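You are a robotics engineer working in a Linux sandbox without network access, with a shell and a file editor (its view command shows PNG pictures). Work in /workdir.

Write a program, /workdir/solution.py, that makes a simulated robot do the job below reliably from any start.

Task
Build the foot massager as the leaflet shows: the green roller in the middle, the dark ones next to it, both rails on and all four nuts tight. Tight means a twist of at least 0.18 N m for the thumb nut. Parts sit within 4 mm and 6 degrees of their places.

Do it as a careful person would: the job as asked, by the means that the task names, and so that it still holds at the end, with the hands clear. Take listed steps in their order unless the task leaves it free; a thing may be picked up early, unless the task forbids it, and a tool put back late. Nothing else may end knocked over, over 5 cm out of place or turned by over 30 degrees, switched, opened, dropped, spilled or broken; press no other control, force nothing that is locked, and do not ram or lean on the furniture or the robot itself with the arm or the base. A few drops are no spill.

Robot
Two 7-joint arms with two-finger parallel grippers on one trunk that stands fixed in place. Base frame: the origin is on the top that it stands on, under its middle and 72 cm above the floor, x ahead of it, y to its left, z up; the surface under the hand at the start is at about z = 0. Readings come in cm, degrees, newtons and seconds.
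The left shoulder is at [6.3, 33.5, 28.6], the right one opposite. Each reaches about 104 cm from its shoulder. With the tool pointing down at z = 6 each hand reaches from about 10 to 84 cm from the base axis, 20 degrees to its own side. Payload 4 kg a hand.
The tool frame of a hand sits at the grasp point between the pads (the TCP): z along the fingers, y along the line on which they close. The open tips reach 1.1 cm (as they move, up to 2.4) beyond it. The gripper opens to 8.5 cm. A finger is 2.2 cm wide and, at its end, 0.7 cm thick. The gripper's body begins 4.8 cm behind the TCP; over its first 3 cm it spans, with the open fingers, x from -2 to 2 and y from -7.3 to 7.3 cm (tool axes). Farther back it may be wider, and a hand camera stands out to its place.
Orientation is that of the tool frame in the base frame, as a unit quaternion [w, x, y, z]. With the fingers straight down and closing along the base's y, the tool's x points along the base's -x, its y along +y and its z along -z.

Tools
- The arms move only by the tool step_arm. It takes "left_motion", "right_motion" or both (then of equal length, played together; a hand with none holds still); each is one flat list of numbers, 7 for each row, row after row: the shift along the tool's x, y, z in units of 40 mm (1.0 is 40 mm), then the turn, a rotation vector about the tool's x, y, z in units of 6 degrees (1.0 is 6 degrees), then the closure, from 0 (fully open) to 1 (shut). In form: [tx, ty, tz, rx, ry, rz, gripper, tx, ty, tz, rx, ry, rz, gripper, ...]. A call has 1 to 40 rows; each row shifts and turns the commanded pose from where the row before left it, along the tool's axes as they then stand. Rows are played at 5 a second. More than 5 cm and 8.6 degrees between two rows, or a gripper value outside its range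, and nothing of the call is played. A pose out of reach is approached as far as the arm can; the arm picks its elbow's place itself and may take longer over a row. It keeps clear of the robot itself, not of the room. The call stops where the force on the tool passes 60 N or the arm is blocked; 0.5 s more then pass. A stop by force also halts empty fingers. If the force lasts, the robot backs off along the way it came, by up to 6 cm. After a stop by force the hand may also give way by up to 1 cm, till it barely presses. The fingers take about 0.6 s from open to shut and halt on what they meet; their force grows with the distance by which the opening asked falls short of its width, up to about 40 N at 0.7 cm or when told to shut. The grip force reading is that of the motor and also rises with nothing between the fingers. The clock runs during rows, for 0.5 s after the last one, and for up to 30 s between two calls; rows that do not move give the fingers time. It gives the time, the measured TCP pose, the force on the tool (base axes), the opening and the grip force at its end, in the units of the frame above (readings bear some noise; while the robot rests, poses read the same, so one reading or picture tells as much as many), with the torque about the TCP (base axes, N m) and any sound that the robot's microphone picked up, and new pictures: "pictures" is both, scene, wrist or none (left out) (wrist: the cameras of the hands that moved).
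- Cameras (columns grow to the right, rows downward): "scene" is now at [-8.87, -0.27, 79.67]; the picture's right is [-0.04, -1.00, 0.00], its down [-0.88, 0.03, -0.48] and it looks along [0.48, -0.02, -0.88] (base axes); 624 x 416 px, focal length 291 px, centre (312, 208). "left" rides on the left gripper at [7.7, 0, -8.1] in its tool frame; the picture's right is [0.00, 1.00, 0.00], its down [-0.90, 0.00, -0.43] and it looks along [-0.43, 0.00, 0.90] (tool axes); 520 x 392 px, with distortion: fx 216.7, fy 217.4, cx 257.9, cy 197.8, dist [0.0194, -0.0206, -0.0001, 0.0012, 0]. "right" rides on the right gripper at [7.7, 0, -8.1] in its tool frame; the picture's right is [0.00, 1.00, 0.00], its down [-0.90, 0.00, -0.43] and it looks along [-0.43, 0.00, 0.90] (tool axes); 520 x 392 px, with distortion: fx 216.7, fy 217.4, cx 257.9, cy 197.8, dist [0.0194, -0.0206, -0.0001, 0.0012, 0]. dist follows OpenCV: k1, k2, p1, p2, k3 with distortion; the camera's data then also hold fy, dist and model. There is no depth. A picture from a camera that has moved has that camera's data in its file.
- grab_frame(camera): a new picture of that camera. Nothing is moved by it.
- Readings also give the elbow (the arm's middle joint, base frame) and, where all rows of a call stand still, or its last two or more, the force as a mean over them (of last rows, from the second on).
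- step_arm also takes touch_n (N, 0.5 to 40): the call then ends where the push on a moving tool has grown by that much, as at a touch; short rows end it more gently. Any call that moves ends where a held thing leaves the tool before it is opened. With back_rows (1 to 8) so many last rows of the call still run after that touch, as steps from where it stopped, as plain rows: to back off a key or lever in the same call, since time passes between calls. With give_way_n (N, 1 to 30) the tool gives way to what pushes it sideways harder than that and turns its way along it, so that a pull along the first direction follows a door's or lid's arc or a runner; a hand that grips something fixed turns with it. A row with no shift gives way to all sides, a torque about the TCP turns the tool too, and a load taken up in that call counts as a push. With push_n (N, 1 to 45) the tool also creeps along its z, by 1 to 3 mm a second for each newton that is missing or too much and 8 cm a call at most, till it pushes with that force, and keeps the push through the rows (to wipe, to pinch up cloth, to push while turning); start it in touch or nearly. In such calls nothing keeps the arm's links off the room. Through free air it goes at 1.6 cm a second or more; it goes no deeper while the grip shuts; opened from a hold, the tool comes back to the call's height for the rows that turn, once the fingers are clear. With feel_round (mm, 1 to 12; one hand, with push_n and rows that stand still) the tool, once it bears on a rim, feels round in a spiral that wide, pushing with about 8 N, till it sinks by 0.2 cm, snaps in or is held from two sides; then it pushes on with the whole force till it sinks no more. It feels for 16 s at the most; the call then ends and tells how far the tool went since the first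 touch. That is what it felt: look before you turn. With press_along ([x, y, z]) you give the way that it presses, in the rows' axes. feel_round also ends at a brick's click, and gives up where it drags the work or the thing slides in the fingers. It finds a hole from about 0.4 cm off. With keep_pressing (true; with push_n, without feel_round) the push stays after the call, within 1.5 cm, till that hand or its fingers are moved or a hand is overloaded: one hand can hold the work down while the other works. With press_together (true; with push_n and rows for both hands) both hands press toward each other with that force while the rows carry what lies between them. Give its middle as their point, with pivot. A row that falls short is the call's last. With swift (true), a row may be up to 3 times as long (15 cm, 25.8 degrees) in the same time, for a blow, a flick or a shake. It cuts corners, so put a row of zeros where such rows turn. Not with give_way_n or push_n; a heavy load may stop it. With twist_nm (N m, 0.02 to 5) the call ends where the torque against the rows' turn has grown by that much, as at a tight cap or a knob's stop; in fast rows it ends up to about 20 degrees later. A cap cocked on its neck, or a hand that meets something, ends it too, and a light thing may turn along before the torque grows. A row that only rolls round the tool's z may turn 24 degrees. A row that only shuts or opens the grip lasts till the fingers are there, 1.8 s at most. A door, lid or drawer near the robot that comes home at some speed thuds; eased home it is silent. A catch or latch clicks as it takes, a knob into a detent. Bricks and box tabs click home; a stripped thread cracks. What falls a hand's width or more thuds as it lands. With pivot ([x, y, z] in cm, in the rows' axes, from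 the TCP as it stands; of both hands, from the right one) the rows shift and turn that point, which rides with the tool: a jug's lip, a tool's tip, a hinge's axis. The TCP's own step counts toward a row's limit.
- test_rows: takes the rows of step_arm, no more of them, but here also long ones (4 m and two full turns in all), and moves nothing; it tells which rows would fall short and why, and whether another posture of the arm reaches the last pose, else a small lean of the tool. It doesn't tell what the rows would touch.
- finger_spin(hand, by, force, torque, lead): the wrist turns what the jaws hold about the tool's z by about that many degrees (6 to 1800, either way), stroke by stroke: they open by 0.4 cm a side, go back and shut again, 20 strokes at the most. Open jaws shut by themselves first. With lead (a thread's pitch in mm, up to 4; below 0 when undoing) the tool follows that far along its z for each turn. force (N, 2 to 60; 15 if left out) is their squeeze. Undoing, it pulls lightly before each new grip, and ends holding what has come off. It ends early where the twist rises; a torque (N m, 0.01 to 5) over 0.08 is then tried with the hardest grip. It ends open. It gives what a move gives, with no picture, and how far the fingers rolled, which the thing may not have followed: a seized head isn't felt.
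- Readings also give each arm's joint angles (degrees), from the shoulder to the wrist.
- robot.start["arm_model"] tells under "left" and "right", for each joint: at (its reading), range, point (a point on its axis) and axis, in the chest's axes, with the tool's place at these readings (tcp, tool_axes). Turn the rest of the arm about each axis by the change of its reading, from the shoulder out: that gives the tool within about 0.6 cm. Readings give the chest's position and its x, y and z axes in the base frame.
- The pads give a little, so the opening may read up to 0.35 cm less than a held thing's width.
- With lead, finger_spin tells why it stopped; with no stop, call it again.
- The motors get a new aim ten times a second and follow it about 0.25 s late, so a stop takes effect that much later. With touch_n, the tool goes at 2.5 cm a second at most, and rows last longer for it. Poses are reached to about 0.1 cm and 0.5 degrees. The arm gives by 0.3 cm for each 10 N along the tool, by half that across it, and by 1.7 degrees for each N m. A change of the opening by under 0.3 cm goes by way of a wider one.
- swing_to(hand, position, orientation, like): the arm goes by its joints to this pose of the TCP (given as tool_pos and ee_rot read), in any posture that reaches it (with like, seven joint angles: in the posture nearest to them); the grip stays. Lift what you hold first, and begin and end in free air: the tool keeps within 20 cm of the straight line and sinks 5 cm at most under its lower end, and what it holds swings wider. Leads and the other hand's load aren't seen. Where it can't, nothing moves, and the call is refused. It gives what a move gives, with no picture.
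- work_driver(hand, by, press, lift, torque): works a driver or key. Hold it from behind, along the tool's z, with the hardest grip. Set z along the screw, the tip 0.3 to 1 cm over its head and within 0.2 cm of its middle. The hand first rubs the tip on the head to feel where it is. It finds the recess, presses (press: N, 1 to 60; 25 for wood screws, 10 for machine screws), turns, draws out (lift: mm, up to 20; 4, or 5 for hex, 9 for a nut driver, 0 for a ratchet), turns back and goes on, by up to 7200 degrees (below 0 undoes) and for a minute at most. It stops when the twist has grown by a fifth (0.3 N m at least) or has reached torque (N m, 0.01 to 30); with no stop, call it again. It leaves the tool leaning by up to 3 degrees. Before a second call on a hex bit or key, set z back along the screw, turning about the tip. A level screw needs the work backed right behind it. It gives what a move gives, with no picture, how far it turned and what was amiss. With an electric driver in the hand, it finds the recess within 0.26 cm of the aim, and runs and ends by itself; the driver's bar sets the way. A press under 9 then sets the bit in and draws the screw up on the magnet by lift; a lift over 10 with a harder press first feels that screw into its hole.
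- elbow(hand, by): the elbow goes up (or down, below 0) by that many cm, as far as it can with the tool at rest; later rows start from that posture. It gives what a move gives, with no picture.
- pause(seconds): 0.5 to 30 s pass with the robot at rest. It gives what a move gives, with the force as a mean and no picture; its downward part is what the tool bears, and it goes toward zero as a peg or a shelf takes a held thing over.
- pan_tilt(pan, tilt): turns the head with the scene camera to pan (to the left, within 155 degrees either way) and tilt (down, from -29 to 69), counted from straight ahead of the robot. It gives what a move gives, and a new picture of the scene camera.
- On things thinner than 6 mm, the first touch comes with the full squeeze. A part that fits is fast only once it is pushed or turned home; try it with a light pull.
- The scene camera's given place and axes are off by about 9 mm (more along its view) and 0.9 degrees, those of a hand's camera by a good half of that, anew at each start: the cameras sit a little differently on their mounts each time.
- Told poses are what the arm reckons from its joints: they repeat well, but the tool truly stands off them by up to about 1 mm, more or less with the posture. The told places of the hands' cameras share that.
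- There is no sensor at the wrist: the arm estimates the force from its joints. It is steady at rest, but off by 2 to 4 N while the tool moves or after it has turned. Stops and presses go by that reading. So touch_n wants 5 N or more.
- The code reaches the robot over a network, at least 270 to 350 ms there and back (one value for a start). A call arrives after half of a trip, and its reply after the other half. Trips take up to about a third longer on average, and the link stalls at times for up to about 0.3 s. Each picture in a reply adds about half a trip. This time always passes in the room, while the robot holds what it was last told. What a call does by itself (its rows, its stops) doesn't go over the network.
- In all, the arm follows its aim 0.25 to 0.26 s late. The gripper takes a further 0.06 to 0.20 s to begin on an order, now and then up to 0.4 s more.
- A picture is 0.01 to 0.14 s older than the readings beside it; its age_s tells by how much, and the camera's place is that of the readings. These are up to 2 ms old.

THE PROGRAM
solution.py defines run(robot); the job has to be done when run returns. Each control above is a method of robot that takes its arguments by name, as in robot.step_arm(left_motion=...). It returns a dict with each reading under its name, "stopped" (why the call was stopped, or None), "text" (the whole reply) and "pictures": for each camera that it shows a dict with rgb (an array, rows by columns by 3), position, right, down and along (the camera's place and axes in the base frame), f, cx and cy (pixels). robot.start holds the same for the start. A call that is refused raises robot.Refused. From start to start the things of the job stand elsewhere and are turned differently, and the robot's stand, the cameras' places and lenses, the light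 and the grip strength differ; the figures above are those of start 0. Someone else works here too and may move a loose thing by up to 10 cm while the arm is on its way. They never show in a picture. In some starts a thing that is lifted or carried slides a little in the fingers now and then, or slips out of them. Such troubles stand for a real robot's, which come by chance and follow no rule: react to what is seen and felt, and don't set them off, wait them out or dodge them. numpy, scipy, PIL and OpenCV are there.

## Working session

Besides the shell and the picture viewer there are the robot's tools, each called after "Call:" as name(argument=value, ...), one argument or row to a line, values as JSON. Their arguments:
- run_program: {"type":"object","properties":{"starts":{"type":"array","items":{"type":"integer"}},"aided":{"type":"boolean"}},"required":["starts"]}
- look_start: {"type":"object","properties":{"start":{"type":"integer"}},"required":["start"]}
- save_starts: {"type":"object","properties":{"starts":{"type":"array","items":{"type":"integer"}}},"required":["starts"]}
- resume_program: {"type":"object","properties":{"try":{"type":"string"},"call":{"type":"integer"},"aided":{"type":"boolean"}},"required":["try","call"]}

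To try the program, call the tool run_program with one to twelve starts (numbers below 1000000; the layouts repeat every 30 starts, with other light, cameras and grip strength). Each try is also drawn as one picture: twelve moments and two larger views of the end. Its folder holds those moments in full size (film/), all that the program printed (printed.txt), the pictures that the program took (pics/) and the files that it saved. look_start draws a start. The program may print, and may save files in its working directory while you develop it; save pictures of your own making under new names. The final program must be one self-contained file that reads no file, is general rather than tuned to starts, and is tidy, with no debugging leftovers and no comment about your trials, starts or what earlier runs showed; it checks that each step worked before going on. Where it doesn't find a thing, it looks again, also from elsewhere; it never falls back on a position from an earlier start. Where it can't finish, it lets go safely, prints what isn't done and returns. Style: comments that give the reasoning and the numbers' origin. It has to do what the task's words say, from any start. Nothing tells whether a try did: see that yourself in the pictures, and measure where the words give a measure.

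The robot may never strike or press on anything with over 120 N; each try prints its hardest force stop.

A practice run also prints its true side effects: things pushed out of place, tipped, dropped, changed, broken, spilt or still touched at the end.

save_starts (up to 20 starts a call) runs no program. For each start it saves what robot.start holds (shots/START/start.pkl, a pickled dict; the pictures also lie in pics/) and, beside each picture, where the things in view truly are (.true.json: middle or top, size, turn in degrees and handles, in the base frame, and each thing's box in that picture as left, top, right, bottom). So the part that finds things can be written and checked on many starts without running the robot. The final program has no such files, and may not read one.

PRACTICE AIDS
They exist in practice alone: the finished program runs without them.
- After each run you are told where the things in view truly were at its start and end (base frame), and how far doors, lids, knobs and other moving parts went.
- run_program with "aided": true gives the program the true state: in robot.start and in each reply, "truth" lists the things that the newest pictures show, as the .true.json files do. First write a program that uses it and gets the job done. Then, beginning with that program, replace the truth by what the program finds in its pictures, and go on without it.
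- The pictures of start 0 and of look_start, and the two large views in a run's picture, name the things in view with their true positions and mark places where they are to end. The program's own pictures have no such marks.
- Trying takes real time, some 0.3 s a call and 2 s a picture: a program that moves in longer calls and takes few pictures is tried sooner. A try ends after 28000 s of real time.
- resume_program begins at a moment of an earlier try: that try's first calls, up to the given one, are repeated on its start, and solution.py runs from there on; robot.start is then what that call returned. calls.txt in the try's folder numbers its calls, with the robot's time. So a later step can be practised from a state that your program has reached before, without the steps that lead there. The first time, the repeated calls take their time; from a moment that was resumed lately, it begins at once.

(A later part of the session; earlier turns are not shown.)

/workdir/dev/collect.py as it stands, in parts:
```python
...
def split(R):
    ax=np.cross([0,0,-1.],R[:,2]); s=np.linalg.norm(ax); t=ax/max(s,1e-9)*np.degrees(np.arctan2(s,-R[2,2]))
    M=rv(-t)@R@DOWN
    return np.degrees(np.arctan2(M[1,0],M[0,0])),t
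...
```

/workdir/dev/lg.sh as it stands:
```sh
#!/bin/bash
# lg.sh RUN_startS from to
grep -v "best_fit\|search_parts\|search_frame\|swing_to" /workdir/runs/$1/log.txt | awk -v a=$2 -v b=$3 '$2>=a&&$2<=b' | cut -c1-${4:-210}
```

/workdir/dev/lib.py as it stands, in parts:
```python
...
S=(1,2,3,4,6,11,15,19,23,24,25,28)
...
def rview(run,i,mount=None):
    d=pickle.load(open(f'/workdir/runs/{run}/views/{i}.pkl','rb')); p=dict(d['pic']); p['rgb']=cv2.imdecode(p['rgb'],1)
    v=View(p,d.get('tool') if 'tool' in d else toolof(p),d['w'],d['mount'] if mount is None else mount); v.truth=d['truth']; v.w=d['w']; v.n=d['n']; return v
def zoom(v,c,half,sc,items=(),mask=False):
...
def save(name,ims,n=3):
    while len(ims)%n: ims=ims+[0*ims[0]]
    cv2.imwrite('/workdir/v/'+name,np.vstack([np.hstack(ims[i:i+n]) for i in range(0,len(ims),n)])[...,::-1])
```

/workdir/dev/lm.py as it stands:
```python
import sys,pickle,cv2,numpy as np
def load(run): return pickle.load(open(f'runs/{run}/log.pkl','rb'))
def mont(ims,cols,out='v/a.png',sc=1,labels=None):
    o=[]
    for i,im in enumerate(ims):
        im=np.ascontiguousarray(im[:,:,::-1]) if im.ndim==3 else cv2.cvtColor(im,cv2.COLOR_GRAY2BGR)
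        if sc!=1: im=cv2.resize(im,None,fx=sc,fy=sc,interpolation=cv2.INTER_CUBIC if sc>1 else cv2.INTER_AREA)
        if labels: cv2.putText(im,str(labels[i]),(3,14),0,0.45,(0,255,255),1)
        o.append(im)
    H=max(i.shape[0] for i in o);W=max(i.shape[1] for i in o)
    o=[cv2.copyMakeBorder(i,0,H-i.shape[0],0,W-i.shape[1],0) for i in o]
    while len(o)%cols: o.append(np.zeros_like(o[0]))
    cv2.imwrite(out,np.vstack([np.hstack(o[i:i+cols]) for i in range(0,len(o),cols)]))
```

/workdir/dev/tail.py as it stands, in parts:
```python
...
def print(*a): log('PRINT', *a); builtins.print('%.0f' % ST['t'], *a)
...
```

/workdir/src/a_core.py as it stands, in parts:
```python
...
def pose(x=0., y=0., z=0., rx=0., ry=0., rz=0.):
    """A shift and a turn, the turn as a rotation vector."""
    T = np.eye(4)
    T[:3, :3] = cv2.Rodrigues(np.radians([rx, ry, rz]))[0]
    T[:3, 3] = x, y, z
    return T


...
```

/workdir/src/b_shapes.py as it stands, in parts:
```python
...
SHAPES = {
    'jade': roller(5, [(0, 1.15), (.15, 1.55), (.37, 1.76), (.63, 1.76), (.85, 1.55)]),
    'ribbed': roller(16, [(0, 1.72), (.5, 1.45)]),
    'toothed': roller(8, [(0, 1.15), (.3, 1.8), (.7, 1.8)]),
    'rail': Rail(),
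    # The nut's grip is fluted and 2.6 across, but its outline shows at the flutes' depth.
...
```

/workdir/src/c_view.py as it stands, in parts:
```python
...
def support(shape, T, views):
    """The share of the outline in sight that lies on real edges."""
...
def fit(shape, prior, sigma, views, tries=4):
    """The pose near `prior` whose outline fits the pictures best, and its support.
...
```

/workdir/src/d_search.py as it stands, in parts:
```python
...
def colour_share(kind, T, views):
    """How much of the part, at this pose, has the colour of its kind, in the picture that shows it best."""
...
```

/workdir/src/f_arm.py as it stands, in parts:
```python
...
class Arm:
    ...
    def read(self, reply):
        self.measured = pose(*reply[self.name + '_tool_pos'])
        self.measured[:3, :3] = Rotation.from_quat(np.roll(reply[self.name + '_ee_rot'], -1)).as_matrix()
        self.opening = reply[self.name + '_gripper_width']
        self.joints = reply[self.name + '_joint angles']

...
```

Call:
run_program(
  starts=[75,87,82,79,89,64,77,88],
  aided=true,
)

```text
start 75: the program ran to its end; ended at 548 s after 217 calls; force stops 0; side effects: none; picture: runs/020_start75/film.png
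truly, at the start (base frame, cm): massager frame middle [33.3, 4.9, 3.5], turned -86.0 degrees; ribbed roller middle [35.0, 39.4, 2.9], turned -90.0 degrees; toothed roller middle [35.0, 33.2, 2.9], turned -90.0 degrees; ribbed roller middle [35.0, 27.0, 2.9], turned -90.0 degrees; cover rail middle [31.0, 46.5, 2.2], turned 0.0 degrees; toothed roller middle [35.0, -17.0, 2.9], turned -90.0 degrees; jade roller middle [32.3, -27.6, 2.2], turned -87.0 degrees; cover rail middle [42.0, -34.3, 2.0], turned -179.0 degrees; thumb nut middle [21.0, 28.0, 1.4], turned -90.0 degrees; thumb nut middle [21.0, 36.0, 1.4], turned -90.0 degrees; thumb nut middle [21.6, -21.6, 1.4], turned -48.0 degrees; thumb nut middle [19.5, -31.7, 1.4], turned -163.0 degrees; odds and ends drawer middle [62.7, -8.8, 30.4], slid to 0.0 (shut 0.0, open 9.0); rubber bands drawer middle [62.7, 0.4, 30.4], slid to 0.0 (shut 0.0, open 9.0); spare batteries drawer middle [62.7, -8.8, 37.0], slid to 0.0 (shut 0.0, open 9.0); hose washers drawer middle [62.7, 0.4, 37.0], slid to 0.0 (shut 0.0, open 9.0)
truly, at the end (base frame, cm): massager frame middle [33.1, 4.8, 3.5], turned -87.0 degrees; ribbed roller middle [33.4, -0.8, 4.0], turned -87.0 degrees; toothed roller middle [32.5, 15.9, 4.0], turned -87.0 degrees; ribbed roller middle [32.8, 10.4, 4.0], turned -87.0 degrees; cover rail middle [40.5, 5.1, 5.3], turned -87.0 degrees; toothed roller middle [33.7, -6.4, 4.0], turned -87.0 degrees; jade roller middle [33.1, 4.7, 4.0], turned -87.0 degrees; cover rail middle [25.7, 4.4, 5.3], turned -87.0 degrees; thumb nut middle [40.9, -3.2, 7.2], turned 162.0 degrees; thumb nut middle [25.2, 12.7, 7.2], turned -109.0 degrees; thumb nut middle [40.0, 13.6, 7.2], turned 27.0 degrees; thumb nut middle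 [26.1, -4.0, 7.2], turned 161.0 degrees; odds and ends drawer middle [62.7, -8.8, 30.4], slid to 0.0 (shut 0.0, open 9.0); flat batteries drawer middle [62.7, 18.8, 30.4], slid to 0.0 (shut 0.0, open 9.0); spare batteries drawer middle [62.7, -8.8, 37.0], slid to 0.0 (shut 0.0, open 9.0); coat buttons drawer middle [62.7, 18.8, 37.0], slid to 0.0 (shut 0.0, open 9.0)
truly, parts that move: odds and ends drawer slides from 0 (shut) to 90 (open) mm: 0 at the start, 0 to 0 on the way, 0 at the end; rubber bands drawer slides from 0 (shut) to 90 (open) mm: 0 at the start, 0 to 0 on the way, 0 at the end; spare batteries drawer slides from 0 (shut) to 90 (open) mm: 0 at the start, 0 to 0 on the way, 0 at the end; hose washers drawer slides from 0 (shut) to 90 (open) mm: 0 at the start, 0 to 0 on the way, 0 at the end; flat batteries drawer slides from 0 (shut) to 90 (open) mm: 0 at the start, 0 to 0 on the way, 0 at the end; coat buttons drawer slides from 0 (shut) to 90 (open) mm: 0 at the start, 0 to 0 on the way, 0 at the end; spare pegs drawer slides from 0 (shut) to 90 (open) mm: 0 at the start, 0 to 0 on the way, 0 at the end
548 The foot massager is built.

start 87: the program ran to its end; ended at 615 s after 235 calls; force stops 0; side effects: none; picture: runs/020_start87/film.png
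truly, at the start (base frame, cm): massager frame middle [27.1, 8.1, 3.5], turned -91.0 degrees; ribbed roller middle [35.0, 44.4, 2.9], turned -90.0 degrees; toothed roller middle [35.0, 38.2, 2.9], turned -90.0 degrees; ribbed roller middle [35.0, 32.0, 2.9], turned -90.0 degrees; cover rail middle [33.1, 56.5, 0.5], turned -179.0 degrees; toothed roller middle [35.0, -12.0, 2.9], turned -90.0 degrees; jade roller middle [35.0, -18.2, 2.9], turned -90.0 degrees; cover rail middle [38.7, -34.3, 1.6], turned -3.0 degrees; thumb nut middle [21.0, 33.0, 1.4], turned -90.0 degrees; thumb nut middle [21.0, 41.0, 1.4], turned -90.0 degrees; thumb nut middle [20.4, -10.6, 1.4], turned -39.0 degrees; thumb nut middle [27.4, -24.9, 1.4], turned -147.0 degrees; rechargeable battery middle [59.2, 25.5, 31.5], turned 90.0 degrees; rubber bands drawer middle [62.7, 5.4, 30.4], slid to 0.0 (shut 0.0, open 9.0); odds and ends drawer middle [62.7, -3.8, 30.4], slid to 0.0 (shut 0.0, open 9.0); coat buttons drawer middle [62.7, 23.8, 37.0], slid to 0.0 (shut 0.0, open 9.0)
truly, at the end (base frame, cm): massager frame middle [27.0, 8.1, 3.5], turned -91.0 degrees; ribbed roller middle [27.2, 13.6, 4.0], turned -91.0 degrees; toothed roller middle [27.3, 19.3, 4.0], turned -91.0 degrees; ribbed roller middle [27.0, 2.5, 4.0], turned -91.0 degrees; cover rail middle [19.6, 8.3, 5.3], turned 89.0 degrees; toothed roller middle [26.9, -3.1, 4.0], turned -91.0 degrees; jade roller middle [27.1, 8.0, 4.0], turned -91.0 degrees; cover rail middle [34.5, 7.9, 5.3], turned 89.0 degrees; thumb nut middle [34.6, 16.3, 7.2], turned -100.0 degrees; thumb nut middle [19.8, 16.6, 7.2], turned -118.0 degrees; thumb nut middle [34.3, -0.5, 7.2], turned -129.0 degrees; thumb nut middle [19.5, -0.2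, 7.2], turned -160.0 degrees; flat batteries drawer middle [62.7, 23.8, 30.4], slid to 0.0 (shut 0.0, open 9.0); coat buttons drawer middle [62.7, 23.8, 37.0], slid to 0.0 (shut 0.0, open 9.0); odds and ends drawer middle [62.7, -3.8, 30.4], slid to 0.0 (shut 0.0, open 9.0); spare batteries drawer middle [62.7, -3.8, 37.0], slid to 0.0 (shut 0.0, open 9.0)
truly, parts that move: rubber bands drawer slides from 0 (shut) to 90 (open) mm: 0 at the start, 0 to 0 on the way, 0 at the end; odds and ends drawer slides from 0 (shut) to 90 (open) mm: 0 at the start, 0 to 0 on the way, 0 at the end; coat buttons drawer slides from 0 (shut) to 90 (open) mm: 0 at the start, 0 to 0 on the way, 0 at the end; flat batteries drawer slides from 0 (shut) to 90 (open) mm: 0 at the start, 0 to 0 on the way, 0 at the end; spare pegs drawer slides from 0 (shut) to 90 (open) mm: 0 at the start, 0 to 0 on the way, 0 at the end; tap washers drawer slides from 0 (shut) to 90 (open) mm: 0 at the start, 0 to 0 on the way, 0 at the end; spare batteries drawer slides from 0 (shut) to 90 (open) mm: 0 at the start, 0 to 0 on the way, 0 at the end
386 Trying again: the fingers met something on their way to the rail.
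614 The foot massager is built.

start 82: the program ran to its end; ended at 546 s after 225 calls; force stops 0; side effects: none; picture: runs/020_start82/film.png
truly, at the start (base frame, cm): massager frame middle [32.0, 3.4, 3.5], turned -81.0 degrees; ribbed roller middle [40.0, 39.4, 2.9], turned -90.0 degrees; toothed roller middle [40.0, 33.2, 2.9], turned -90.0 degrees; ribbed roller middle [40.0, 27.0, 2.9], turned -90.0 degrees; cover rail middle [36.0, 46.5, 2.2], turned 0.0 degrees; toothed roller middle [40.0, -17.0, 2.9], turned -90.0 degrees; jade roller middle [40.0, -23.2, 2.9], turned -90.0 degrees; cover rail middle [41.8, -41.3, 0.5], turned -179.0 degrees; thumb nut middle [26.0, 28.0, 1.4], turned -90.0 degrees; thumb nut middle [26.0, 36.0, 1.4], turned -90.0 degrees; thumb nut middle [23.6, -20.3, 1.4], turned 24.0 degrees; thumb nut middle [35.6, -32.7, 1.4], turned 147.0 degrees; odds and ends drawer middle [67.7, -8.8, 30.4], slid to 0.0 (shut 0.0, open 9.0); rubber bands drawer middle [67.7, 0.4, 30.4], slid to 0.0 (shut 0.0, open 9.0); spare batteries drawer middle [67.7, -8.8, 37.0], slid to 0.0 (shut 0.0, open 9.0); foot massager leaflet middle [61.7, 5.3, 13.3], turned -90.0 degrees
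truly, at the end (base frame, cm): massager frame middle [31.9, 3.4, 3.5], turned -82.0 degrees; ribbed roller middle [31.2, 9.0, 4.0], turned -82.0 degrees; toothed roller middle [30.3, 14.5, 4.0], turned -82.0 degrees; ribbed roller middle [32.8, -2.1, 4.0], turned -82.0 degrees; cover rail middle [39.3, 4.5, 5.3], turned -82.0 degrees; toothed roller middle [33.6, -7.6, 4.0], turned -82.0 degrees; jade roller middle [32.0, 3.5, 4.0], turned -82.0 degrees; cover rail middle [24.5, 2.3, 5.3], turned -82.0 degrees; thumb nut middle [25.8, -6.0, 7.2], turned -149.0 degrees; thumb nut middle [23.4, 10.6, 7.2], turned -82.0 degrees; thumb nut middle [38.0, 12.8, 7.2], turned 31.0 degrees; thumb nut middle [40.5, -3.8, 7.2], turned 167.0 degrees; flat batteries drawer middle [67.7, 18.8, 30.4], slid to 0.0 (shut 0.0, open 9.0); green spares tray middle [36.0, -26.4, 1.6], turned -90.0 degrees; green roller tray middle [36.0, 36.5, 1.6], turned -90.0 degrees; coat buttons drawer middle [67.7, 18.8, 37.0], slid to 0.0 (shut 0.0, open 9.0)
truly, parts that move: odds and ends drawer slides from 0 (shut) to 90 (open) mm: 0 at the start, 0 to 0 on the way, 0 at the end; rubber bands drawer slides from 0 (shut) to 90 (open) mm: 0 at the start, 0 to 0 on the way, 0 at the end; spare batteries drawer slides from 0 (shut) to 90 (open) mm: 0 at the start, 0 to 0 on the way, 0 at the end; flat batteries drawer slides from 0 (shut) to 90 (open) mm: 0 at the start, 0 to 0 on the way, 0 at the end; coat buttons drawer slides from 0 (shut) to 90 (open) mm: 0 at the start, 0 to 0 on the way, 0 at the end; spare pegs drawer slides from 0 (shut) to 90 (open) mm: 0 at the start, 0 to 0 on the way, 0 at the end
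545 The foot massager is built.

start 79: the program ran to its end; ended at 601 s after 236 calls; force stops 0; side effects: none; picture: runs/020_start79/film.png
truly, at the start (base frame, cm): massager frame middle [31.8, -0.9, 3.5], turned -111.0 degrees; ribbed roller middle [40.0, 34.4, 2.9], turned -90.0 degrees; toothed roller middle [40.0, 28.2, 2.9], turned -90.0 degrees; ribbed roller middle [40.0, 22.0, 2.9], turned -90.0 degrees; cover rail middle [36.0, 41.5, 2.2], turned 0.0 degrees; toothed roller middle [40.0, -22.0, 2.9], turned -90.0 degrees; jade roller middle [46.2, -34.7, 2.6], turned -53.0 degrees; cover rail middle [41.2, -46.8, 0.5], turned 178.0 degrees; thumb nut middle [23.2, 20.7, 1.4], turned 135.0 degrees; thumb nut middle [26.0, 31.0, 1.4], turned -90.0 degrees; thumb nut middle [25.4, -25.0, 1.4], turned 75.0 degrees; thumb nut middle [31.3, -40.4, 1.4], turned 72.0 degrees; odds and ends drawer middle [67.7, -13.8, 30.4], slid to 0.0 (shut 0.0, open 9.0); spare batteries drawer middle [67.7, -13.8, 37.0], slid to 0.0 (shut 0.0, open 9.0); rubber bands drawer middle [67.7, -4.6, 30.4], slid to 0.0 (shut 0.0, open 9.0); hose washers drawer middle [67.7, -4.6, 37.0], slid to 0.0 (shut 0.0, open 9.0)
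truly, at the end (base frame, cm): massager frame middle [31.8, -0.9, 3.5], turned -111.0 degrees; ribbed roller middle [33.9, 4.3, 4.0], turned -111.0 degrees; toothed roller middle [35.9, 9.5, 4.0], turned -111.0 degrees; ribbed roller middle [29.9, -6.2, 4.0], turned -111.0 degrees; cover rail middle [38.8, -3.6, 5.3], turned -111.0 degrees; toothed roller middle [27.9, -11.5, 4.0], turned -111.0 degrees; jade roller middle [31.9, -1.0, 4.0], turned -111.0 degrees; cover rail middle [25.0, 1.8, 5.3], turned -111.0 degrees; thumb nut middle [21.9, -6.2, 7.2], turned 47.0 degrees; thumb nut middle [41.7, 4.3, 7.2], turned -111.0 degrees; thumb nut middle [27.9, 9.6, 7.2], turned 138.0 degrees; thumb nut middle [35.8, -11.4, 7.2], turned 76.0 degrees; green roller tray middle [36.0, 31.5, 1.6], turned -90.0 degrees; flat batteries drawer middle [67.7, 13.8, 30.4], slid to 0.0 (shut 0.0, open 9.0); green spares tray middle [36.0, -31.5, 1.6], turned -90.0 degrees; coat buttons drawer middle [67.7, 13.8, 37.0], slid to 0.0 (shut 0.0, open 9.0)
truly, parts that move: odds and ends drawer slides from 0 (shut) to 90 (open) mm: 0 at the start, 0 to 0 on the way, 0 at the end; spare batteries drawer slides from 0 (shut) to 90 (open) mm: 0 at the start, 0 to 0 on the way, 0 at the end; rubber bands drawer slides from 0 (shut) to 90 (open) mm: 0 at the start, 0 to 0 on the way, 0 at the end; hose washers drawer slides from 0 (shut) to 90 (open) mm: 0 at the start, 0 to 0 on the way, 0 at the end; flat batteries drawer slides from 0 (shut) to 90 (open) mm: 0 at the start, 0 to 0 on the way, 0 at the end; coat buttons drawer slides from 0 (shut) to 90 (open) mm: 0 at the start, 0 to 0 on the way, 0 at the end; spare pegs drawer slides from 0 (shut) to 90 (open) mm: 0 at the start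, 0 to 0 on the way, 0 at the end
418 Trying again: the fingers did not close on the nut as they should.
601 The foot massager is built.

start 89: the program ran to its end; ended at 554 s after 223 calls; force stops 0; side effects: none; picture: runs/020_start89/film.png
truly, at the start (base frame, cm): massager frame middle [30.8, 3.7, 3.5], turned -82.0 degrees; ribbed roller middle [35.0, 39.4, 2.9], turned -90.0 degrees; toothed roller middle [35.0, 33.2, 2.9], turned -90.0 degrees; ribbed roller middle [35.0, 27.0, 2.9], turned -90.0 degrees; cover rail middle [31.0, 46.5, 2.2], turned 0.0 degrees; toothed roller middle [35.0, -17.0, 2.9], turned -90.0 degrees; jade roller middle [35.0, -23.2, 2.9], turned -90.0 degrees; cover rail middle [34.0, -42.0, 0.5], turned 180.0 degrees; thumb nut middle [21.0, 28.0, 1.4], turned -90.0 degrees; thumb nut middle [21.0, 36.0, 1.4], turned -90.0 degrees; thumb nut middle [21.0, -18.0, 1.4], turned -90.0 degrees; thumb nut middle [23.6, -27.6, 1.4], turned -42.0 degrees; rubber bands drawer middle [62.7, 0.4, 30.4], slid to 0.0 (shut 0.0, open 9.0); spare batteries drawer middle [62.7, -8.8, 37.0], slid to 0.0 (shut 0.0, open 9.0); hose washers drawer middle [62.7, 0.4, 37.0], slid to 0.0 (shut 0.0, open 9.0); foot massager leaflet middle [56.5, 3.5, 13.3], turned -89.0 degrees
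truly, at the end (base frame, cm): massager frame middle [30.9, 3.8, 3.5], turned -82.0 degrees; ribbed roller middle [30.2, 9.3, 4.0], turned -82.0 degrees; toothed roller middle [29.5, 14.9, 4.0], turned -82.0 degrees; ribbed roller middle [31.7, -1.7, 4.0], turned -82.0 degrees; cover rail middle [38.3, 4.7, 5.3], turned -82.0 degrees; toothed roller middle [32.4, -7.3, 4.0], turned -82.0 degrees; jade roller middle [30.9, 3.8, 4.0], turned -82.0 degrees; cover rail middle [23.6, 2.9, 5.3], turned -82.0 degrees; thumb nut middle [22.4, 11.1, 7.2], turned -63.0 degrees; thumb nut middle [24.6, -5.5, 7.2], turned -107.0 degrees; thumb nut middle [37.1, 13.1, 7.2], turned -15.0 degrees; thumb nut middle [39.3, -3.6, 7.2], turned -53.0 degrees; flat batteries drawer middle [62.7, 18.8, 30.4], slid to 0.0 (shut 0.0, open 9.0); coat buttons drawer middle [62.7, 18.8, 37.0], slid to 0.0 (shut 0.0, open 9.0); odds and ends drawer middle [62.7, -8.8, 30.4], slid to 0.0 (shut 0.0, open 9.0); spare batteries drawer middle [62.7, -8.8, 37.0], slid to 0.0 (shut 0.0, open 9.0)
truly, parts that move: rubber bands drawer slides from 0 (shut) to 90 (open) mm: 0 at the start, 0 to 0 on the way, 0 at the end; spare batteries drawer slides from 0 (shut) to 90 (open) mm: 0 at the start, 0 to 0 on the way, 0 at the end; hose washers drawer slides from 0 (shut) to 90 (open) mm: 0 at the start, 0 to 0 on the way, 0 at the end; flat batteries drawer slides from 0 (shut) to 90 (open) mm: 0 at the start, 0 to 0 on the way, 0 at the end; coat buttons drawer slides from 0 (shut) to 90 (open) mm: 0 at the start, 0 to 0 on the way, 0 at the end; spare pegs drawer slides from 0 (shut) to 90 (open) mm: 0 at the start, 0 to 0 on the way, 0 at the end; tap washers drawer slides from 0 (shut) to 90 (open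) mm: 0 at the start, 0 to 0 on the way, 0 at the end; odds and ends drawer slides from 0 (shut) to 90 (open) mm: 0 at the start, 0 to 0 on the way, 0 at the end
554 The foot massager is built.

start 64: the program ran to its end; ended at 559 s after 224 calls; force stops 0; side effects: none; picture: runs/020_start64/film.png
truly, at the start (base frame, cm): massager frame middle [32.5, -2.3, 3.5], turned -84.0 degrees; ribbed roller middle [35.0, 34.4, 2.9], turned -90.0 degrees; toothed roller middle [35.0, 28.2, 2.9], turned -90.0 degrees; ribbed roller middle [35.0, 22.0, 2.9], turned -90.0 degrees; cover rail middle [31.0, 41.5, 2.2], turned 0.0 degrees; toothed roller middle [35.0, -22.0, 2.9], turned -90.0 degrees; jade roller middle [38.1, -34.2, 2.2], turned -93.0 degrees; cover rail middle [35.8, -42.6, 1.4], turned -26.0 degrees; thumb nut middle [7.2, 8.1, 0.9], turned -147.0 degrees; thumb nut middle [21.0, 31.0, 1.4], turned -90.0 degrees; thumb nut middle [19.4, -25.2, 1.4], turned -137.0 degrees; thumb nut middle [20.0, -33.3, 1.4], turned 27.0 degrees; odds and ends drawer middle [62.7, -13.8, 30.4], slid to 0.0 (shut 0.0, open 9.0); spare batteries drawer middle [62.7, -13.8, 37.0], slid to 0.0 (shut 0.0, open 9.0); flat batteries drawer middle [62.7, 13.8, 30.4], slid to 0.0 (shut 0.0, open 9.0); rubber bands drawer middle [62.7, -4.6, 30.4], slid to 0.0 (shut 0.0, open 9.0)
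truly, at the end (base frame, cm): massager frame middle [32.5, -2.4, 3.5], turned -84.0 degrees; ribbed roller middle [32.0, 3.2, 4.0], turned -84.0 degrees; toothed roller middle [31.5, 8.8, 4.0], turned -84.0 degrees; ribbed roller middle [33.2, -7.9, 4.0], turned -84.0 degrees; cover rail middle [40.0, -1.6, 5.3], turned -84.0 degrees; toothed roller middle [33.7, -13.5, 4.0], turned -84.0 degrees; jade roller middle [32.6, -2.4, 4.0], turned -84.0 degrees; cover rail middle [25.1, -3.1, 5.3], turned 96.0 degrees; thumb nut middle [40.7, -10.0, 7.2], turned 144.0 degrees; thumb nut middle [24.3, 5.3, 7.2], turned -61.0 degrees; thumb nut middle [26.0, -11.5, 7.2], turned -160.0 degrees; thumb nut middle [39.1, 6.7, 7.2], turned -178.0 degrees; flat batteries drawer middle [62.7, 13.8, 30.4], slid to 0.0 (shut 0.0, open 9.0); coat buttons drawer middle [62.7, 13.8, 37.0], slid to 0.0 (shut 0.0, open 9.0); odds and ends drawer middle [62.7, -13.8, 30.4], slid to 0.0 (shut 0.0, open 9.0); spare batteries drawer middle [62.7, -13.8, 37.0], slid to 0.0 (shut 0.0, open 9.0)
truly, parts that move: odds and ends drawer slides from 0 (shut) to 90 (open) mm: 0 at the start, 0 to 0 on the way, 0 at the end; spare batteries drawer slides from 0 (shut) to 90 (open) mm: 0 at the start, 0 to 0 on the way, 0 at the end; flat batteries drawer slides from 0 (shut) to 90 (open) mm: 0 at the start, 0 to 0 on the way, 0 at the end; rubber bands drawer slides from 0 (shut) to 90 (open) mm: 0 at the start, 0 to 0 on the way, 0 at the end; coat buttons drawer slides from 0 (shut) to 90 (open) mm: 0 at the start, 0 to 0 on the way, 0 at the end; spare pegs drawer slides from 0 (shut) to 90 (open) mm: 0 at the start, 0 to 0 on the way, 0 at the end; tap washers drawer slides from 0 (shut) to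 90 (open) mm: 0 at the start, 0 to 0 on the way, 0 at the end
558 The foot massager is built.

start 77: the program ran to its end; ended at 542 s after 223 calls; force stops 0; side effects: none; picture: runs/020_start77/film.png
truly, at the start (base frame, cm): massager frame middle [28.5, 0.0, 3.5], turned -90.0 degrees; ribbed roller middle [35.0, 34.4, 2.9], turned -90.0 degrees; toothed roller middle [35.0, 28.2, 2.9], turned -90.0 degrees; ribbed roller middle [35.0, 22.0, 2.9], turned -90.0 degrees; cover rail middle [31.0, 41.5, 2.2], turned 0.0 degrees; toothed roller middle [35.9, -16.8, 1.7], turned -90.0 degrees; jade roller middle [37.4, -33.0, 2.2], turned -80.0 degrees; cover rail middle [25.8, -46.4, 1.4], turned -89.0 degrees; thumb nut middle [21.0, 23.0, 1.4], turned -90.0 degrees; thumb nut middle [21.0, 31.0, 1.4], turned -90.0 degrees; thumb nut middle [23.8, -28.4, 1.4], turned 179.0 degrees; thumb nut middle [20.4, -37.8, 1.4], turned -4.0 degrees; flat batteries drawer middle [62.7, 13.8, 30.4], slid to 0.0 (shut 0.0, open 9.0); coat buttons drawer middle [62.7, 13.8, 37.0], slid to 0.0 (shut 0.0, open 9.0); spare pegs drawer middle [62.7, 4.6, 30.4], slid to 0.0 (shut 0.0, open 9.0); hose washers drawer middle [62.7, -4.6, 37.0], slid to 0.0 (shut 0.0, open 9.0)
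truly, at the end (base frame, cm): massager frame middle [28.5, 0.0, 3.5], turned -90.0 degrees; ribbed roller middle [28.6, 5.6, 4.0], turned -90.0 degrees; toothed roller middle [28.5, 11.2, 4.0], turned -90.0 degrees; ribbed roller middle [28.6, -5.6, 4.0], turned -90.0 degrees; cover rail middle [36.0, 0.1, 5.3], turned -90.0 degrees; toothed roller middle [28.7, -11.2, 4.0], turned -90.0 degrees; jade roller middle [28.6, 0.0, 4.0], turned -90.0 degrees; cover rail middle [21.1, -0.1, 5.3], turned 90.0 degrees; thumb nut middle [36.0, -8.3, 7.2], turned -155.0 degrees; thumb nut middle [35.9, 8.5, 7.2], turned -69.0 degrees; thumb nut middle [21.2, -8.4, 7.2], turned 156.0 degrees; thumb nut middle [21.1, 8.4, 7.2], turned 115.0 degrees; odds and ends drawer middle [62.7, -13.8, 30.4], slid to 0.0 (shut 0.0, open 9.0); spare batteries drawer middle [62.7, -13.8, 37.0], slid to 0.0 (shut 0.0, open 9.0); flat batteries drawer middle [62.7, 13.8, 30.4], slid to 0.0 (shut 0.0, open 9.0); coat buttons drawer middle [62.7, 13.8, 37.0], slid to 0.0 (shut 0.0, open 9.0)
truly, parts that move: flat batteries drawer slides from 0 (shut) to 90 (open) mm: 0 at the start, 0 to 0 on the way, 0 at the end; coat buttons drawer slides from 0 (shut) to 90 (open) mm: 0 at the start, 0 to 0 on the way, 0 at the end; spare pegs drawer slides from 0 (shut) to 90 (open) mm: 0 at the start, 0 to 0 on the way, 0 at the end; hose washers drawer slides from 0 (shut) to 90 (open) mm: 0 at the start, 0 to 0 on the way, 0 at the end; rubber bands drawer slides from 0 (shut) to 90 (open) mm: 0 at the start, 0 to 0 on the way, 0 at the end; odds and ends drawer slides from 0 (shut) to 90 (open) mm: 0 at the start, 0 to 0 on the way, 0 at the end; spare batteries drawer slides from 0 (shut) to 90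 (open) mm: 0 at the start, 0 to 0 on the way, 0 at the end
541 The foot massager is built.

start 88: the program ran to its end; ended at 683 s after 257 calls; force stops 0; side effects: none; picture: runs/020_start88/film.png
truly, at the start (base frame, cm): massager frame middle [28.5, 0.0, 3.5], turned -90.0 degrees; ribbed roller middle [35.0, 34.4, 2.9], turned -90.0 degrees; toothed roller middle [35.0, 28.2, 2.9], turned -90.0 degrees; ribbed roller middle [35.0, 22.0, 2.9], turned -90.0 degrees; cover rail middle [31.0, 41.5, 2.2], turned 0.0 degrees; toothed roller middle [26.2, -15.4, 1.7], turned -91.0 degrees; jade roller middle [35.0, -28.2, 2.9], turned -90.0 degrees; cover rail middle [38.8, -38.0, 1.7], turned -14.0 degrees; thumb nut middle [16.9, 10.6, 0.9], turned 52.0 degrees; thumb nut middle [21.0, 31.0, 1.4], turned -90.0 degrees; thumb nut middle [21.0, -23.0, 1.4], turned -90.0 degrees; thumb nut middle [23.2, -28.1, 1.4], turned -64.0 degrees; odds and ends drawer middle [62.7, -13.8, 30.4], slid to 0.0 (shut 0.0, open 9.0); rubber bands drawer middle [62.7, -4.6, 30.4], slid to 0.0 (shut 0.0, open 9.0); spare batteries drawer middle [62.7, -13.8, 37.0], slid to 0.0 (shut 0.0, open 9.0); hose washers drawer middle [62.7, -4.6, 37.0], slid to 0.0 (shut 0.0, open 9.0)
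truly, at the end (base frame, cm): massager frame middle [28.6, 0.0, 3.5], turned -90.0 degrees; ribbed roller middle [28.6, 5.6, 4.0], turned -90.0 degrees; toothed roller middle [28.6, 11.2, 4.0], turned -90.0 degrees; ribbed roller middle [28.6, -5.6, 4.0], turned -90.0 degrees; cover rail middle [36.0, 0.0, 5.3], turned -90.0 degrees; toothed roller middle [28.6, -11.2, 4.0], turned 90.0 degrees; jade roller middle [28.6, 0.0, 4.0], turned -90.0 degrees; cover rail middle [21.2, 0.1, 5.3], turned 90.0 degrees; thumb nut middle [35.9, -8.4, 7.2], turned 54.0 degrees; thumb nut middle [21.1, -8.4, 7.2], turned -68.0 degrees; thumb nut middle [36.0, 8.4, 7.2], turned -22.0 degrees; thumb nut middle [21.2, 8.4, 7.2], turned -51.0 degrees; flat batteries drawer middle [62.7, 13.8, 30.4], slid to 0.0 (shut 0.0, open 9.0); odds and ends drawer middle [62.7, -13.8, 30.4], slid to 0.0 (shut 0.0, open 9.0); coat buttons drawer middle [62.7, 13.8, 37.0], slid to 0.0 (shut 0.0, open 9.0); spare batteries drawer middle [62.7, -13.8, 37.0], slid to 0.0 (shut 0.0, open 9.0)
truly, parts that move: odds and ends drawer slides from 0 (shut) to 90 (open) mm: 0 at the start, 0 to 0 on the way, 0 at the end; rubber bands drawer slides from 0 (shut) to 90 (open) mm: 0 at the start, 0 to 0 on the way, 0 at the end; spare batteries drawer slides from 0 (shut) to 90 (open) mm: 0 at the start, 0 to 0 on the way, 0 at the end; hose washers drawer slides from 0 (shut) to 90 (open) mm: 0 at the start, 0 to 0 on the way, 0 at the end; flat batteries drawer slides from 0 (shut) to 90 (open) mm: 0 at the start, 0 to 0 on the way, 0 at the end; coat buttons drawer slides from 0 (shut) to 90 (open) mm: 0 at the start, 0 to 0 on the way, 0 at the end; spare pegs drawer slides from 0 (shut) to 90 (open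) mm: 0 at the start, 0 to 0 on the way, 0 at the end
230 Trying again: the toothed roller does not go into its slot.
683 The foot massager is built.
```

```bash
cd /workdir && ls runs | tail -9 | tr '\n' ' '; echo; for d in runs/020_start*; do echo "$d $(tail -n1 $d/log.txt) straighten: $(grep '> straighten' $d/log.txt | awk '{printf "%s ", $2}') survey: $(grep '> survey' $d/log.txt | awk '{printf "%s%s ", $2,$6}') drag: $(grep -c '> drag' $d/log.txt) put: $(grep -c '> put_down' $d/log.txt)"; done; dev/lg.sh 020_start87 355 440 | grep -v "fit_frame\|STATE"
```

```text
019_start57 020_start64 020_start75 020_start77 020_start79 020_start82 020_start87 020_start88 020_start89 
runs/020_start64  224  558.1  END real 667 cpu 70 straighten:  survey:  drag: 0 put: 0
runs/020_start75  217  547.8  END real 649 cpu 68 straighten: 6.0  survey:  drag: 0 put: 0
runs/020_start77  223  541.2  END real 614 cpu 66 straighten: 107.0 370.1  survey: 381.2nut]  drag: 0 put: 0
runs/020_start79  236  600.8  END real 711 cpu 77 straighten: 243.3  survey: 390.0nut] 421.4nut]  drag: 1 put: 0
runs/020_start82  225  545.1  END real 656 cpu 66 straighten: 43.9 242.7  survey: 387.0nut]  drag: 1 put: 0
runs/020_start87  235  614.3  END real 728 cpu 88 straighten: 43.2 208.6 444.0  survey: 388.9rail] 459.0nut]  drag: 1 put: 0
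runs/020_start88  257  682.7  END real 776 cpu 142 straighten: 112.6  survey: 146.4toothed] 247.3toothed]  drag: 1 put: 1
runs/020_start89  223  553.5  END real 608 cpu 55 straighten: 14.1 42.4  survey:  drag: 0 put: 0
 139  361.4    feel [ left 0.30] -> 0.77 <33.05 56.46 2.51 f-178.7 l0> at <33.10 56.47 3.28 f-178.4 l0>
 141  365.6   plan [ rail [-1] [left right]] -> 1.0 left <35.86 59.01 2.55 f1.3 l0> grip[2.8 0.  2.1 0.  0.  0. ] w3.6 gap0.50 
 144  376.3   fit_loose [rail [v46 v47 v48]] -> <33.05 58.51 0.45 h1.4 s0.4> TRUE [33.1, 58.5, 0.5] y-179.0 t0
 144  376.3   plan [ rail [-1] [left]] -> 1.0 left <35.85 58.59 2.59 f1.4 l0> grip[2.8 0.  2.1 0.  0.  0. ] w3.6 gap0.54 
 146  385.8   feel [ left] -> 0.59 <35.85 58.59 2.59 f1.4 l0> at <35.83 58.59 3.18 f1.4 l0>
 146  385.8  PRINT Trying again: the fingers met something on their way to the rail.
 146  385.8  > clear_up [] real 492 cpu 55
 147  387.1   set_fingers [ left 4.65] -> None 4.64
 148  388.9  > mount_rail [ -1] real 494 cpu 55
 148  388.9   > survey [ rail] real 494 cpu 55
 149  392.1   plan [ rail [-1] [left right]] -> 2.6 left <45.06 60.24 3.44 f1.8 l19> grip[2.8 0.  2.1 0.  0.  0. ] w3.6 gap0.81 
 152  405.1   fit_loose [rail [v51 v52 v53]] -> <41.71 61.55 0.45 h1.9 s0.7> TRUE [41.8, 61.6, 0.5] y-178.0 t0
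 152  405.1   plan [ rail [-1] [left]] -> 1.9 left <44.51 61.62 2.59 f1.9 l1> grip[2.8 0.  2.1 0.  0.  0. ] w3.6 gap0.53 
 153  411.5   fit_loose [rail [v51 v52 v53 v54]] -> <41.71 61.54 0.46 h2.0 s0.9> TRUE [41.8, 61.6, 0.5] y-178.0 t0
 153  411.5   plan [ rail [-1] [left]] -> 1.9 left <44.51 61.61 2.60 f2.0 l1> grip[2.8 0.  2.1 0.  0.  0. ] w3.6 gap0.54 
 155  421.5   feel [ left] -> 0.00 <44.51 61.61 2.60 f2.0 l1> at <44.51 61.53 2.56 f2.1 l1>
 156  423.0   set_fingers [ left 0] -> None 2.0
 159  432.8   see_load [ left v55] -> None in tool [-2.73  0.05  2.04  0.06  0.68 -0.04] TRUE [22.1, 8.1, 8.0] y89.0 t3
 161  437.2   feel [ left 0.30] -> 0.00 <19.67 5.42 8.49 f-90.8 l1> at <19.62 5.44 8.56 f-91.0 l1>
 162  438.3   see_load [ left v56] -> None in tool [-2.75 -0.02  2.19  0.06  1.28  0.17] TRUE [19.7, 8.2, 6.2] y89.0 t2
 162  438.3   height_over [ left] -> 1.14 
```

```bash
cd /workdir && grep -A14 "plan \[ rail \[-1\]" runs/020_start75/log.txt | grep -v "best_fit\|search_" | head -14 | cut -c1-200; echo; grep -A14 "plan \[ rail \[-1\]" runs/020_start82/log.txt | grep -v "best_fit\|search_" | head -14 | cut -c1-200; echo; dev/lg.sh 020_start79 400 420;  grep -h "thumb\|nut" runs/020_start79/log.txt | grep fit_loose | cut -c1-150; echo; dev/lg.sh 020_start88 170 232
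```

```text
 133  311.0   plan [ rail [-1] [left right]] -> 3.4 right <39.07 -33.61 3.72 f0.5 l20> grip[-2.8  0.   2.1  0.   0.   0. ] w3.6 gap0.53 
 137  324.3   fit_loose [rail [v42 v43 v44]] -> <42.01 -34.35 1.95 h0.9 s40.8> TRUE [42.0, -34.3, 2.0] y-179.0 t39
 137  324.3   plan [ rail [-1] [right]] -> 5.8 right <46.93 -32.88 3.75 f0.1 l41> grip[5.  0.  2.1 0.  0.  0. ] w3.6 gap0.41 
 138  333.3   fit_loose [rail [v42 v43 v44 v45]] -> <42.01 -34.35 1.96 h0.9 s40.3> TRUE [42.0, -34.3, 2.0] y-179.0 t39
 138  333.3   plan [ rail [-1] [right]] -> 5.8 right <46.93 -32.89 3.77 f0.1 l40> grip[5.  0.  2.1 0.  0.  0. ] w3.6 gap0.40 
 140  346.7   feel [ right] -> 0.00 <46.93 -32.89 3.77 f0.1 l40> at <46.96 -32.87 3.77 f0.1 l40>
 141  348.1   set_fingers [ right 0] -> None 2.0
 143  357.3   see_load [ right v46] -> None in tool [-5.17  0.04  2.14 -0.2  -0.17  0.02] TRUE [28.4, 4.4, 8.3] y-86.0 t1
 143  357.3   fit_frame [ [v46] [0.25 0.25 0.06 0.15 0.15 0.60]] -> [<33.28 4.85 0.06 h-85.6 s0.0> 0.83] TRUE [33.2, 4.9, 3.5] y-86.0 t0
 145  361.7   feel [ right 0.30] -> 0.00 <25.48 9.43 8.66 f94.4 l0> at <25.45 9.39 8.66 f94.6 l0>
 146  362.7   see_load [ right v47] -> None in tool [-5.15  0.04  2.13 -0.21 -0.27  0.04] TRUE [25.8, 4.3, 6.6] y-85.0 t1
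 146  362.7   height_over [ right] -> 1.22 
 147  364.9   feel [ right 0.30] -> 0.95 <25.41 9.40 7.19 f94.5 l0> at <25.44 9.46 8.14 f94.5 l0>
 148  366.2   set_fingers [ right 2.90] -> None 2.89

 134  316.1   plan [ rail [-1] [left right]] -> 13.8 right <39.02 -41.23 2.55 f1.5 l0> grip[-2.8  0.   2.1  0.   0.   0. ] w3.6 gap-0.09 
 138  331.0   fit_loose [rail [v42 v43 v44]] -> <41.82 -41.20 0.41 h1.2 s0.5> TRUE [41.8, -41.3, 0.5] y-179.0 t0
 138  331.0   plan [ rail [-1] [right]] -> 12.6 right <39.03 -41.27 2.55 f1.2 l0> grip[-2.8  0.   2.1  0.   0.   0. ] w3.6 gap-0.07 
 138  331.0   > drag [ rail <41.82 -41.20 0.41 h1.2 s0.5> 12.6 right <39.03 -41.27 2.55 f1.2 l0> grip[-2.8  0.   2.1  0.   0.   0. ] w3.6 gap-0.07] real 413 cpu 41
 140  341.6    feel [ right 0.30] -> 0.75 <41.82 -41.20 2.52 f1.2 l0> at <41.79 -41.16 3.26 f1.3 l0>
 142  345.7   plan [ rail [-1] [left right]] -> 1.1 right <44.63 -43.66 2.54 f1.2 l0> grip[2.8 0.  2.1 0.  0.  0. ] w3.6 gap0.49 
 145  352.2   fit_loose [rail [v45 v46 v47]] -> <41.88 -43.43 0.44 h-3.4 s0.7> TRUE [41.8, -43.5, 0.5] y177.0 t0
 145  352.2   plan [ rail [-1] [right]] -> 1.0 right <44.67 -43.62 2.58 f-3.4 l1> grip[2.8 0.  2.1 0.  0.  0. ] w3.6 gap0.52 
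 147  361.7   feel [ right] -> 0.00 <44.67 -43.62 2.58 f-3.4 l1> at <44.65 -43.66 2.56 f-3.6 l1>
 148  363.1   set_fingers [ right 0] -> None 2.0
 150  370.6   see_load [ right v48] -> None in tool [-2.79  0.07  2.14  0.13 -0.16 -0.21] TRUE [27.2, 2.7, 8.4] y-81.0 t1
 150  370.6   fit_frame [ [v48] [0.25 0.25 0.06 0.15 0.15 0.60]] -> [<32.00 3.49 0.04 h-81.5 s0.0> 0.86] TRUE [31.9, 3.4, 3.5] y-82.0 t0
 152  375.1   feel [ right 0.30] -> 0.00 <24.20 5.14 8.64 f98.3 l0> at <24.18 5.15 8.66 f98.4 l0>
 153  376.1   see_load [ right v49] -> None in tool [-2.8   0.09  2.16  0.13 -0.11 -0.22] TRUE [24.6, 2.4, 6.5] y-81.0 t1

 162  411.6   fit_loose [nut [v56 v57]] -> <31.40 -40.48 1.29 h0.0 s0.0> TRUE [31.3, -40.4, 1.4] y72.0 t0
 162  411.6   plan [ nut [[-1 -1] [-1 1] [1 -1] [1 1]] [right]] -> 1.5 right <31.40 -40.48 3.70 f-15.0 l0> grip[0.  0.  2.4 0.  0.  0. ] w4.0 gap0.71 
 164  416.3   feel [ right] -> 0.00 <31.40 -40.48 3.70 f-15.0 l0> at <31.41 -40.46 3.66 f-14.7 l0>
 165  417.9   set_fingers [ right 0] -> None 0.0
 165  417.9  PRINT Trying again: the fingers did not close on the nut as they should.
 165  417.9  > clear_up [] real 525 cpu 53
 166  419.4   set_fingers [ right 3] -> None 2.99
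 162  411.6   fit_loose [nut [v56 v57]] -> <31.40 -40.48 1.29 h0.0 s0.0> TRUE [31.3, -40.4, 1.4] y72.0 t0
 173  447.6   fit_loose [nut [v66 v67]] -> <37.42 -37.60 1.29 h-0.0 s0.0> TRUE [37.4, -37.5, 1.4] y80.0 t0
 189  488.7   fit_loose [nut [v70 v71]] -> <25.41 -24.99 1.31 h0.0 s0.0> TRUE [25.4, -25.0, 1.4] y75.0 t0
 204  523.0   fit_loose [nut [v74 v75]] -> <26.07 30.97 1.46 h-0.0 s0.0> TRUE [26.0, 31.0, 1.4] y-90.0 t0
 220  563.8   fit_loose [nut [v78 v79]] -> <23.32 20.68 1.41 h-0.0 s0.0> TRUE [23.2, 20.7, 1.4] y135.0 t0

  56  180.3     fit fit_loose [v24 v25] [ 0.13  0.04 -0.2  -0.    0.11 -0.63] 0.65 TRUE [26.2, -15.4, 1.7] y-91.0 t79
  56  180.3   fit_loose [toothed [v24 v25]] -> <27.77 -15.30 1.66 h178.1 s0.6> TRUE [26.2, -15.4, 1.7] y-91.0 t79
  56  180.3   plan [ toothed [-2 2] [right]] -> 11.2 right <31.74 -15.69 3.52 f-1.8 l8> grip[4.  0.  1.8 0.  0.  0. ] w4.2 gap-0.02 
  56  180.3   > drag [ toothed <27.77 -15.30 1.66 h178.1 s0.6> 11.2 right <31.74 -15.69 3.52 f-1.8 l8> grip[4.  0.  1.8 0.  0.  0. ] w4.2 gap-0.02] real 252 cpu 53
  58  195.4   feel [ right] -> 0.00 <31.74 -15.69 3.52 f-1.8 l8> at <31.72 -15.69 3.51 f-1.6 l8>
  59  197.2   set_fingers [ right 0] -> None 3.44
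  61  201.4   see_load [ right v26] -> None in tool [-5.82 -0.07  2.09 -0.26 -1.82  0.5 ] TRUE [26.9, -11.2, 9.2] y-71.0 t87
  61  201.4   fit_frame [ [v26] [0.25 0.25 0.06 0.15 0.15 0.60]] -> [<28.45 0.08 0.02 h-90.0 s0.0> 0.73] TRUE [28.5, 0.0, 3.5] y-90.0 t0
  62  203.2   see_load [ right v27] -> None in tool [-5.78 -0.12  2.05 -0.25 -2.16  0.25] TRUE [28.7, -11.3, 9.4] y-114.0 t87
  62  203.2   fit_frame [ [v27] [0.25 0.25 0.06 0.15 0.15 0.60]] -> [<28.49 0.07 0.01 h-90.0 s0.0> 0.76] TRUE [28.5, 0.0, 3.5] y-90.0 t0
  64  207.0   feel [ right] -> 2.36 <34.20 -11.24 5.98 f0.3 l2> at <34.19 -11.23 8.34 f0.1 l2>
  64  207.0   height_over [ right] -> 2.08 
  64  207.0   height_over [ right] -> 2.08 
  66  210.2   see_load [ right v28] -> None in tool [-5.84 -0.14  2.09 -0.25 -1.63  0.27] TRUE [28.7, -11.4, 9.3] y-141.0 t88
  66  210.2   fit_frame [ [v28] [0.25 0.25 0.06 0.15 0.15 0.60]] -> [<28.49 0.09 0.03 h-90.1 s0.1> 0.77] TRUE [28.5, 0.0, 3.5] y-90.0 t0
  68  214.2   feel [ right] -> 2.33 <34.22 -11.23 5.98 f0.2 l2> at <34.18 -11.20 8.31 f0.3 l2>
  68  214.2   height_over [ right] -> 2.01 
  68  214.2   height_over [ right] -> 2.01 
  70  217.4   see_load [ right v29] -> None in tool [-5.86 -0.18  2.19 -0.26 -0.56  0.37] TRUE [28.7, -11.3, 9.3] y-148.0 t88
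  70  217.4   fit_frame [ [v29] [0.25 0.25 0.06 0.15 0.15 0.60]] -> [<28.47 0.11 0.02 h-90.1 s0.1> 0.80] TRUE [28.5, 0.0, 3.5] y-90.0 t0
  72  221.4   feel [ right] -> 2.33 <34.21 -11.25 5.97 f0.3 l1> at <34.15 -11.25 8.30 f0.2 l1>
  72  221.4   height_over [ right] -> 2.02 
  72  221.4   height_over [ right] -> 2.02 
  74  224.5   see_load [ right v30] -> None in tool [-5.89 -0.2   2.26 -0.26 -0.21  0.54] TRUE [28.8, -11.3, 9.3] y-140.0 t88
  74  224.5   fit_frame [ [v30] [0.25 0.25 0.06 0.15 0.15 0.60]] -> [<28.47 0.07 0.02 h-90.1 s0.1> 0.76] TRUE [28.5, 0.0, 3.5] y-90.0 t0
  76  228.5   feel [ right] -> 2.28 <34.25 -11.29 6.01 f0.5 l0> at <34.23 -11.28 8.29 f0.3 l0>
  76  228.5   height_over [ right] -> 1.98 
  76  228.5   height_over [ right] -> 1.98 
  77  230.4  PRINT Trying again: the toothed roller does not go into its slot.
  77  230.4  > clear_up [] real 309 cpu 56
  77  230.4   > put_down [ right] real 309 cpu 56
```

```bash
cd /workdir && cat > dev/jr.py <<'E'
import sys,glob,re,numpy as np
for f in sorted(glob.glob(f'/workdir/runs/{sys.argv[1]}_start*/joints.txt')):
    J=[];S=[];prev=None
    for l in open(f):
        js=[eval(m) for m in re.findall(r'\[(?:-?[\d.]+, ){6}-?[\d.]+\]',l)]
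        n=int(l.split()[0])
        if 'swing_to' in l: S.append((n,prev2[0][:3] if len(prev2)==1 else [j[:3] for j in prev2]))
        if n>6: J+=js
        prev2=prev; prev=js
    J=np.array(J); print(f.split('/')[-2],'j1',J[:,0].min(),J[:,0].max(),'j2',J[:,1].min(),'j3',J[:,2].min(),J[:,2].max(),'j6',J[:,5].max(),'j7',J[:,6].min(),J[:,6].max(),S)
E
python dev/jr.py 020 | cut -c1-260
cat > /tmp/t6.py <<'E'
exec(open('/workdir/dev/lib.py').read())
views=[rview('020_start88',i) for i in (23,24,25)][1:]
ims=[]
for dx in (0,-1.6,1.6):
    T=pose(27.77+dx,-15.3,1.7,rz=178); F,s=fit(SHAPES['toothed'],T,[.3,.4,.5,0,5,3],views)
    print(dx,F[:3,3],s,[support(SHAPES['toothed'],F,[v]) for v in views],colour_share('toothed',F,views))
    if dx<=0: ims+=[zoom(v,F[:3,3],110,2.8,[(SHAPES['toothed'],F)]) for v in views]
save('a.png',ims,2)
E
python /tmp/t6.py
```

```text
020_start64 j1 -31.2 84.6 j2 7.8 j3 -82.0 32.0 j6 87.1 j7 -94.2 79.8 []
020_start75 j1 -9.0 74.6 j2 8.1 j3 -27.4 45.1 j6 73.9 j7 -63.0 133.0 [(3, [[140.0, -10.7, 129.9], [12.7, 8.0, 8.6]])]
020_start77 j1 -34.3 86.3 j2 0.4 j3 -33.9 61.4 j6 74.8 j7 -89.5 55.9 [(38, [64.6, 25.6, 18.1]), (155, [47.1, 29.2, -27.1])]
020_start79 j1 -51.5 74.0 j2 0.5 j3 -58.2 55.3 j6 90.1 j7 -86.9 86.7 [(95, [46.2, 38.7, -7.8])]
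020_start82 j1 -27.7 72.3 j2 0.0 j3 -30.9 70.8 j6 89.0 j7 -79.3 111.7 [(12, [[51.3, 12.4, 63.6], [39.8, 8.3, 33.2]]), (97, [38.0, 33.8, -7.1])]
020_start87 j1 -62.7 97.0 j2 0.0 j3 -56.8 75.1 j6 74.2 j7 -139.1 83.1 [(11, [[21.1, 8.8, 35.8], [70.3, 11.6, 61.8]]), (81, [53.4, 26.2, -3.1]), (167, [21.8, 30.2, -56.8])]
020_start88 j1 -17.6 103.1 j2 0.4 j3 -32.4 56.5 j6 73.5 j7 -83.4 104.9 [(40, [50.6, 25.0, -0.9])]
020_start89 j1 -17.0 76.2 j2 1.2 j3 -42.7 46.9 j6 73.6 j7 -73.2 131.3 [(5, [40.8, 9.4, 47.5]), (8, [-1.9, 8.8, -8.6])]
0 [ 27.76 -15.29   1.65] 0.6545069033556165 [np.float64(0.6935132958435143), np.float64(0.610216632839949)] 0.8488894658982201
-1.6 [ 26.14 -15.21   1.58] 0.7029870799749517 [np.float64(0.721583831545698), np.float64(0.6758923769261725)] 0.8863638062202864
1.6 [ 29.35 -15.34   1.65] 0.588263271653117 [np.float64(0.6252192805863748), np.float64(0.5455507532861446)] 0.8069908552576748
```

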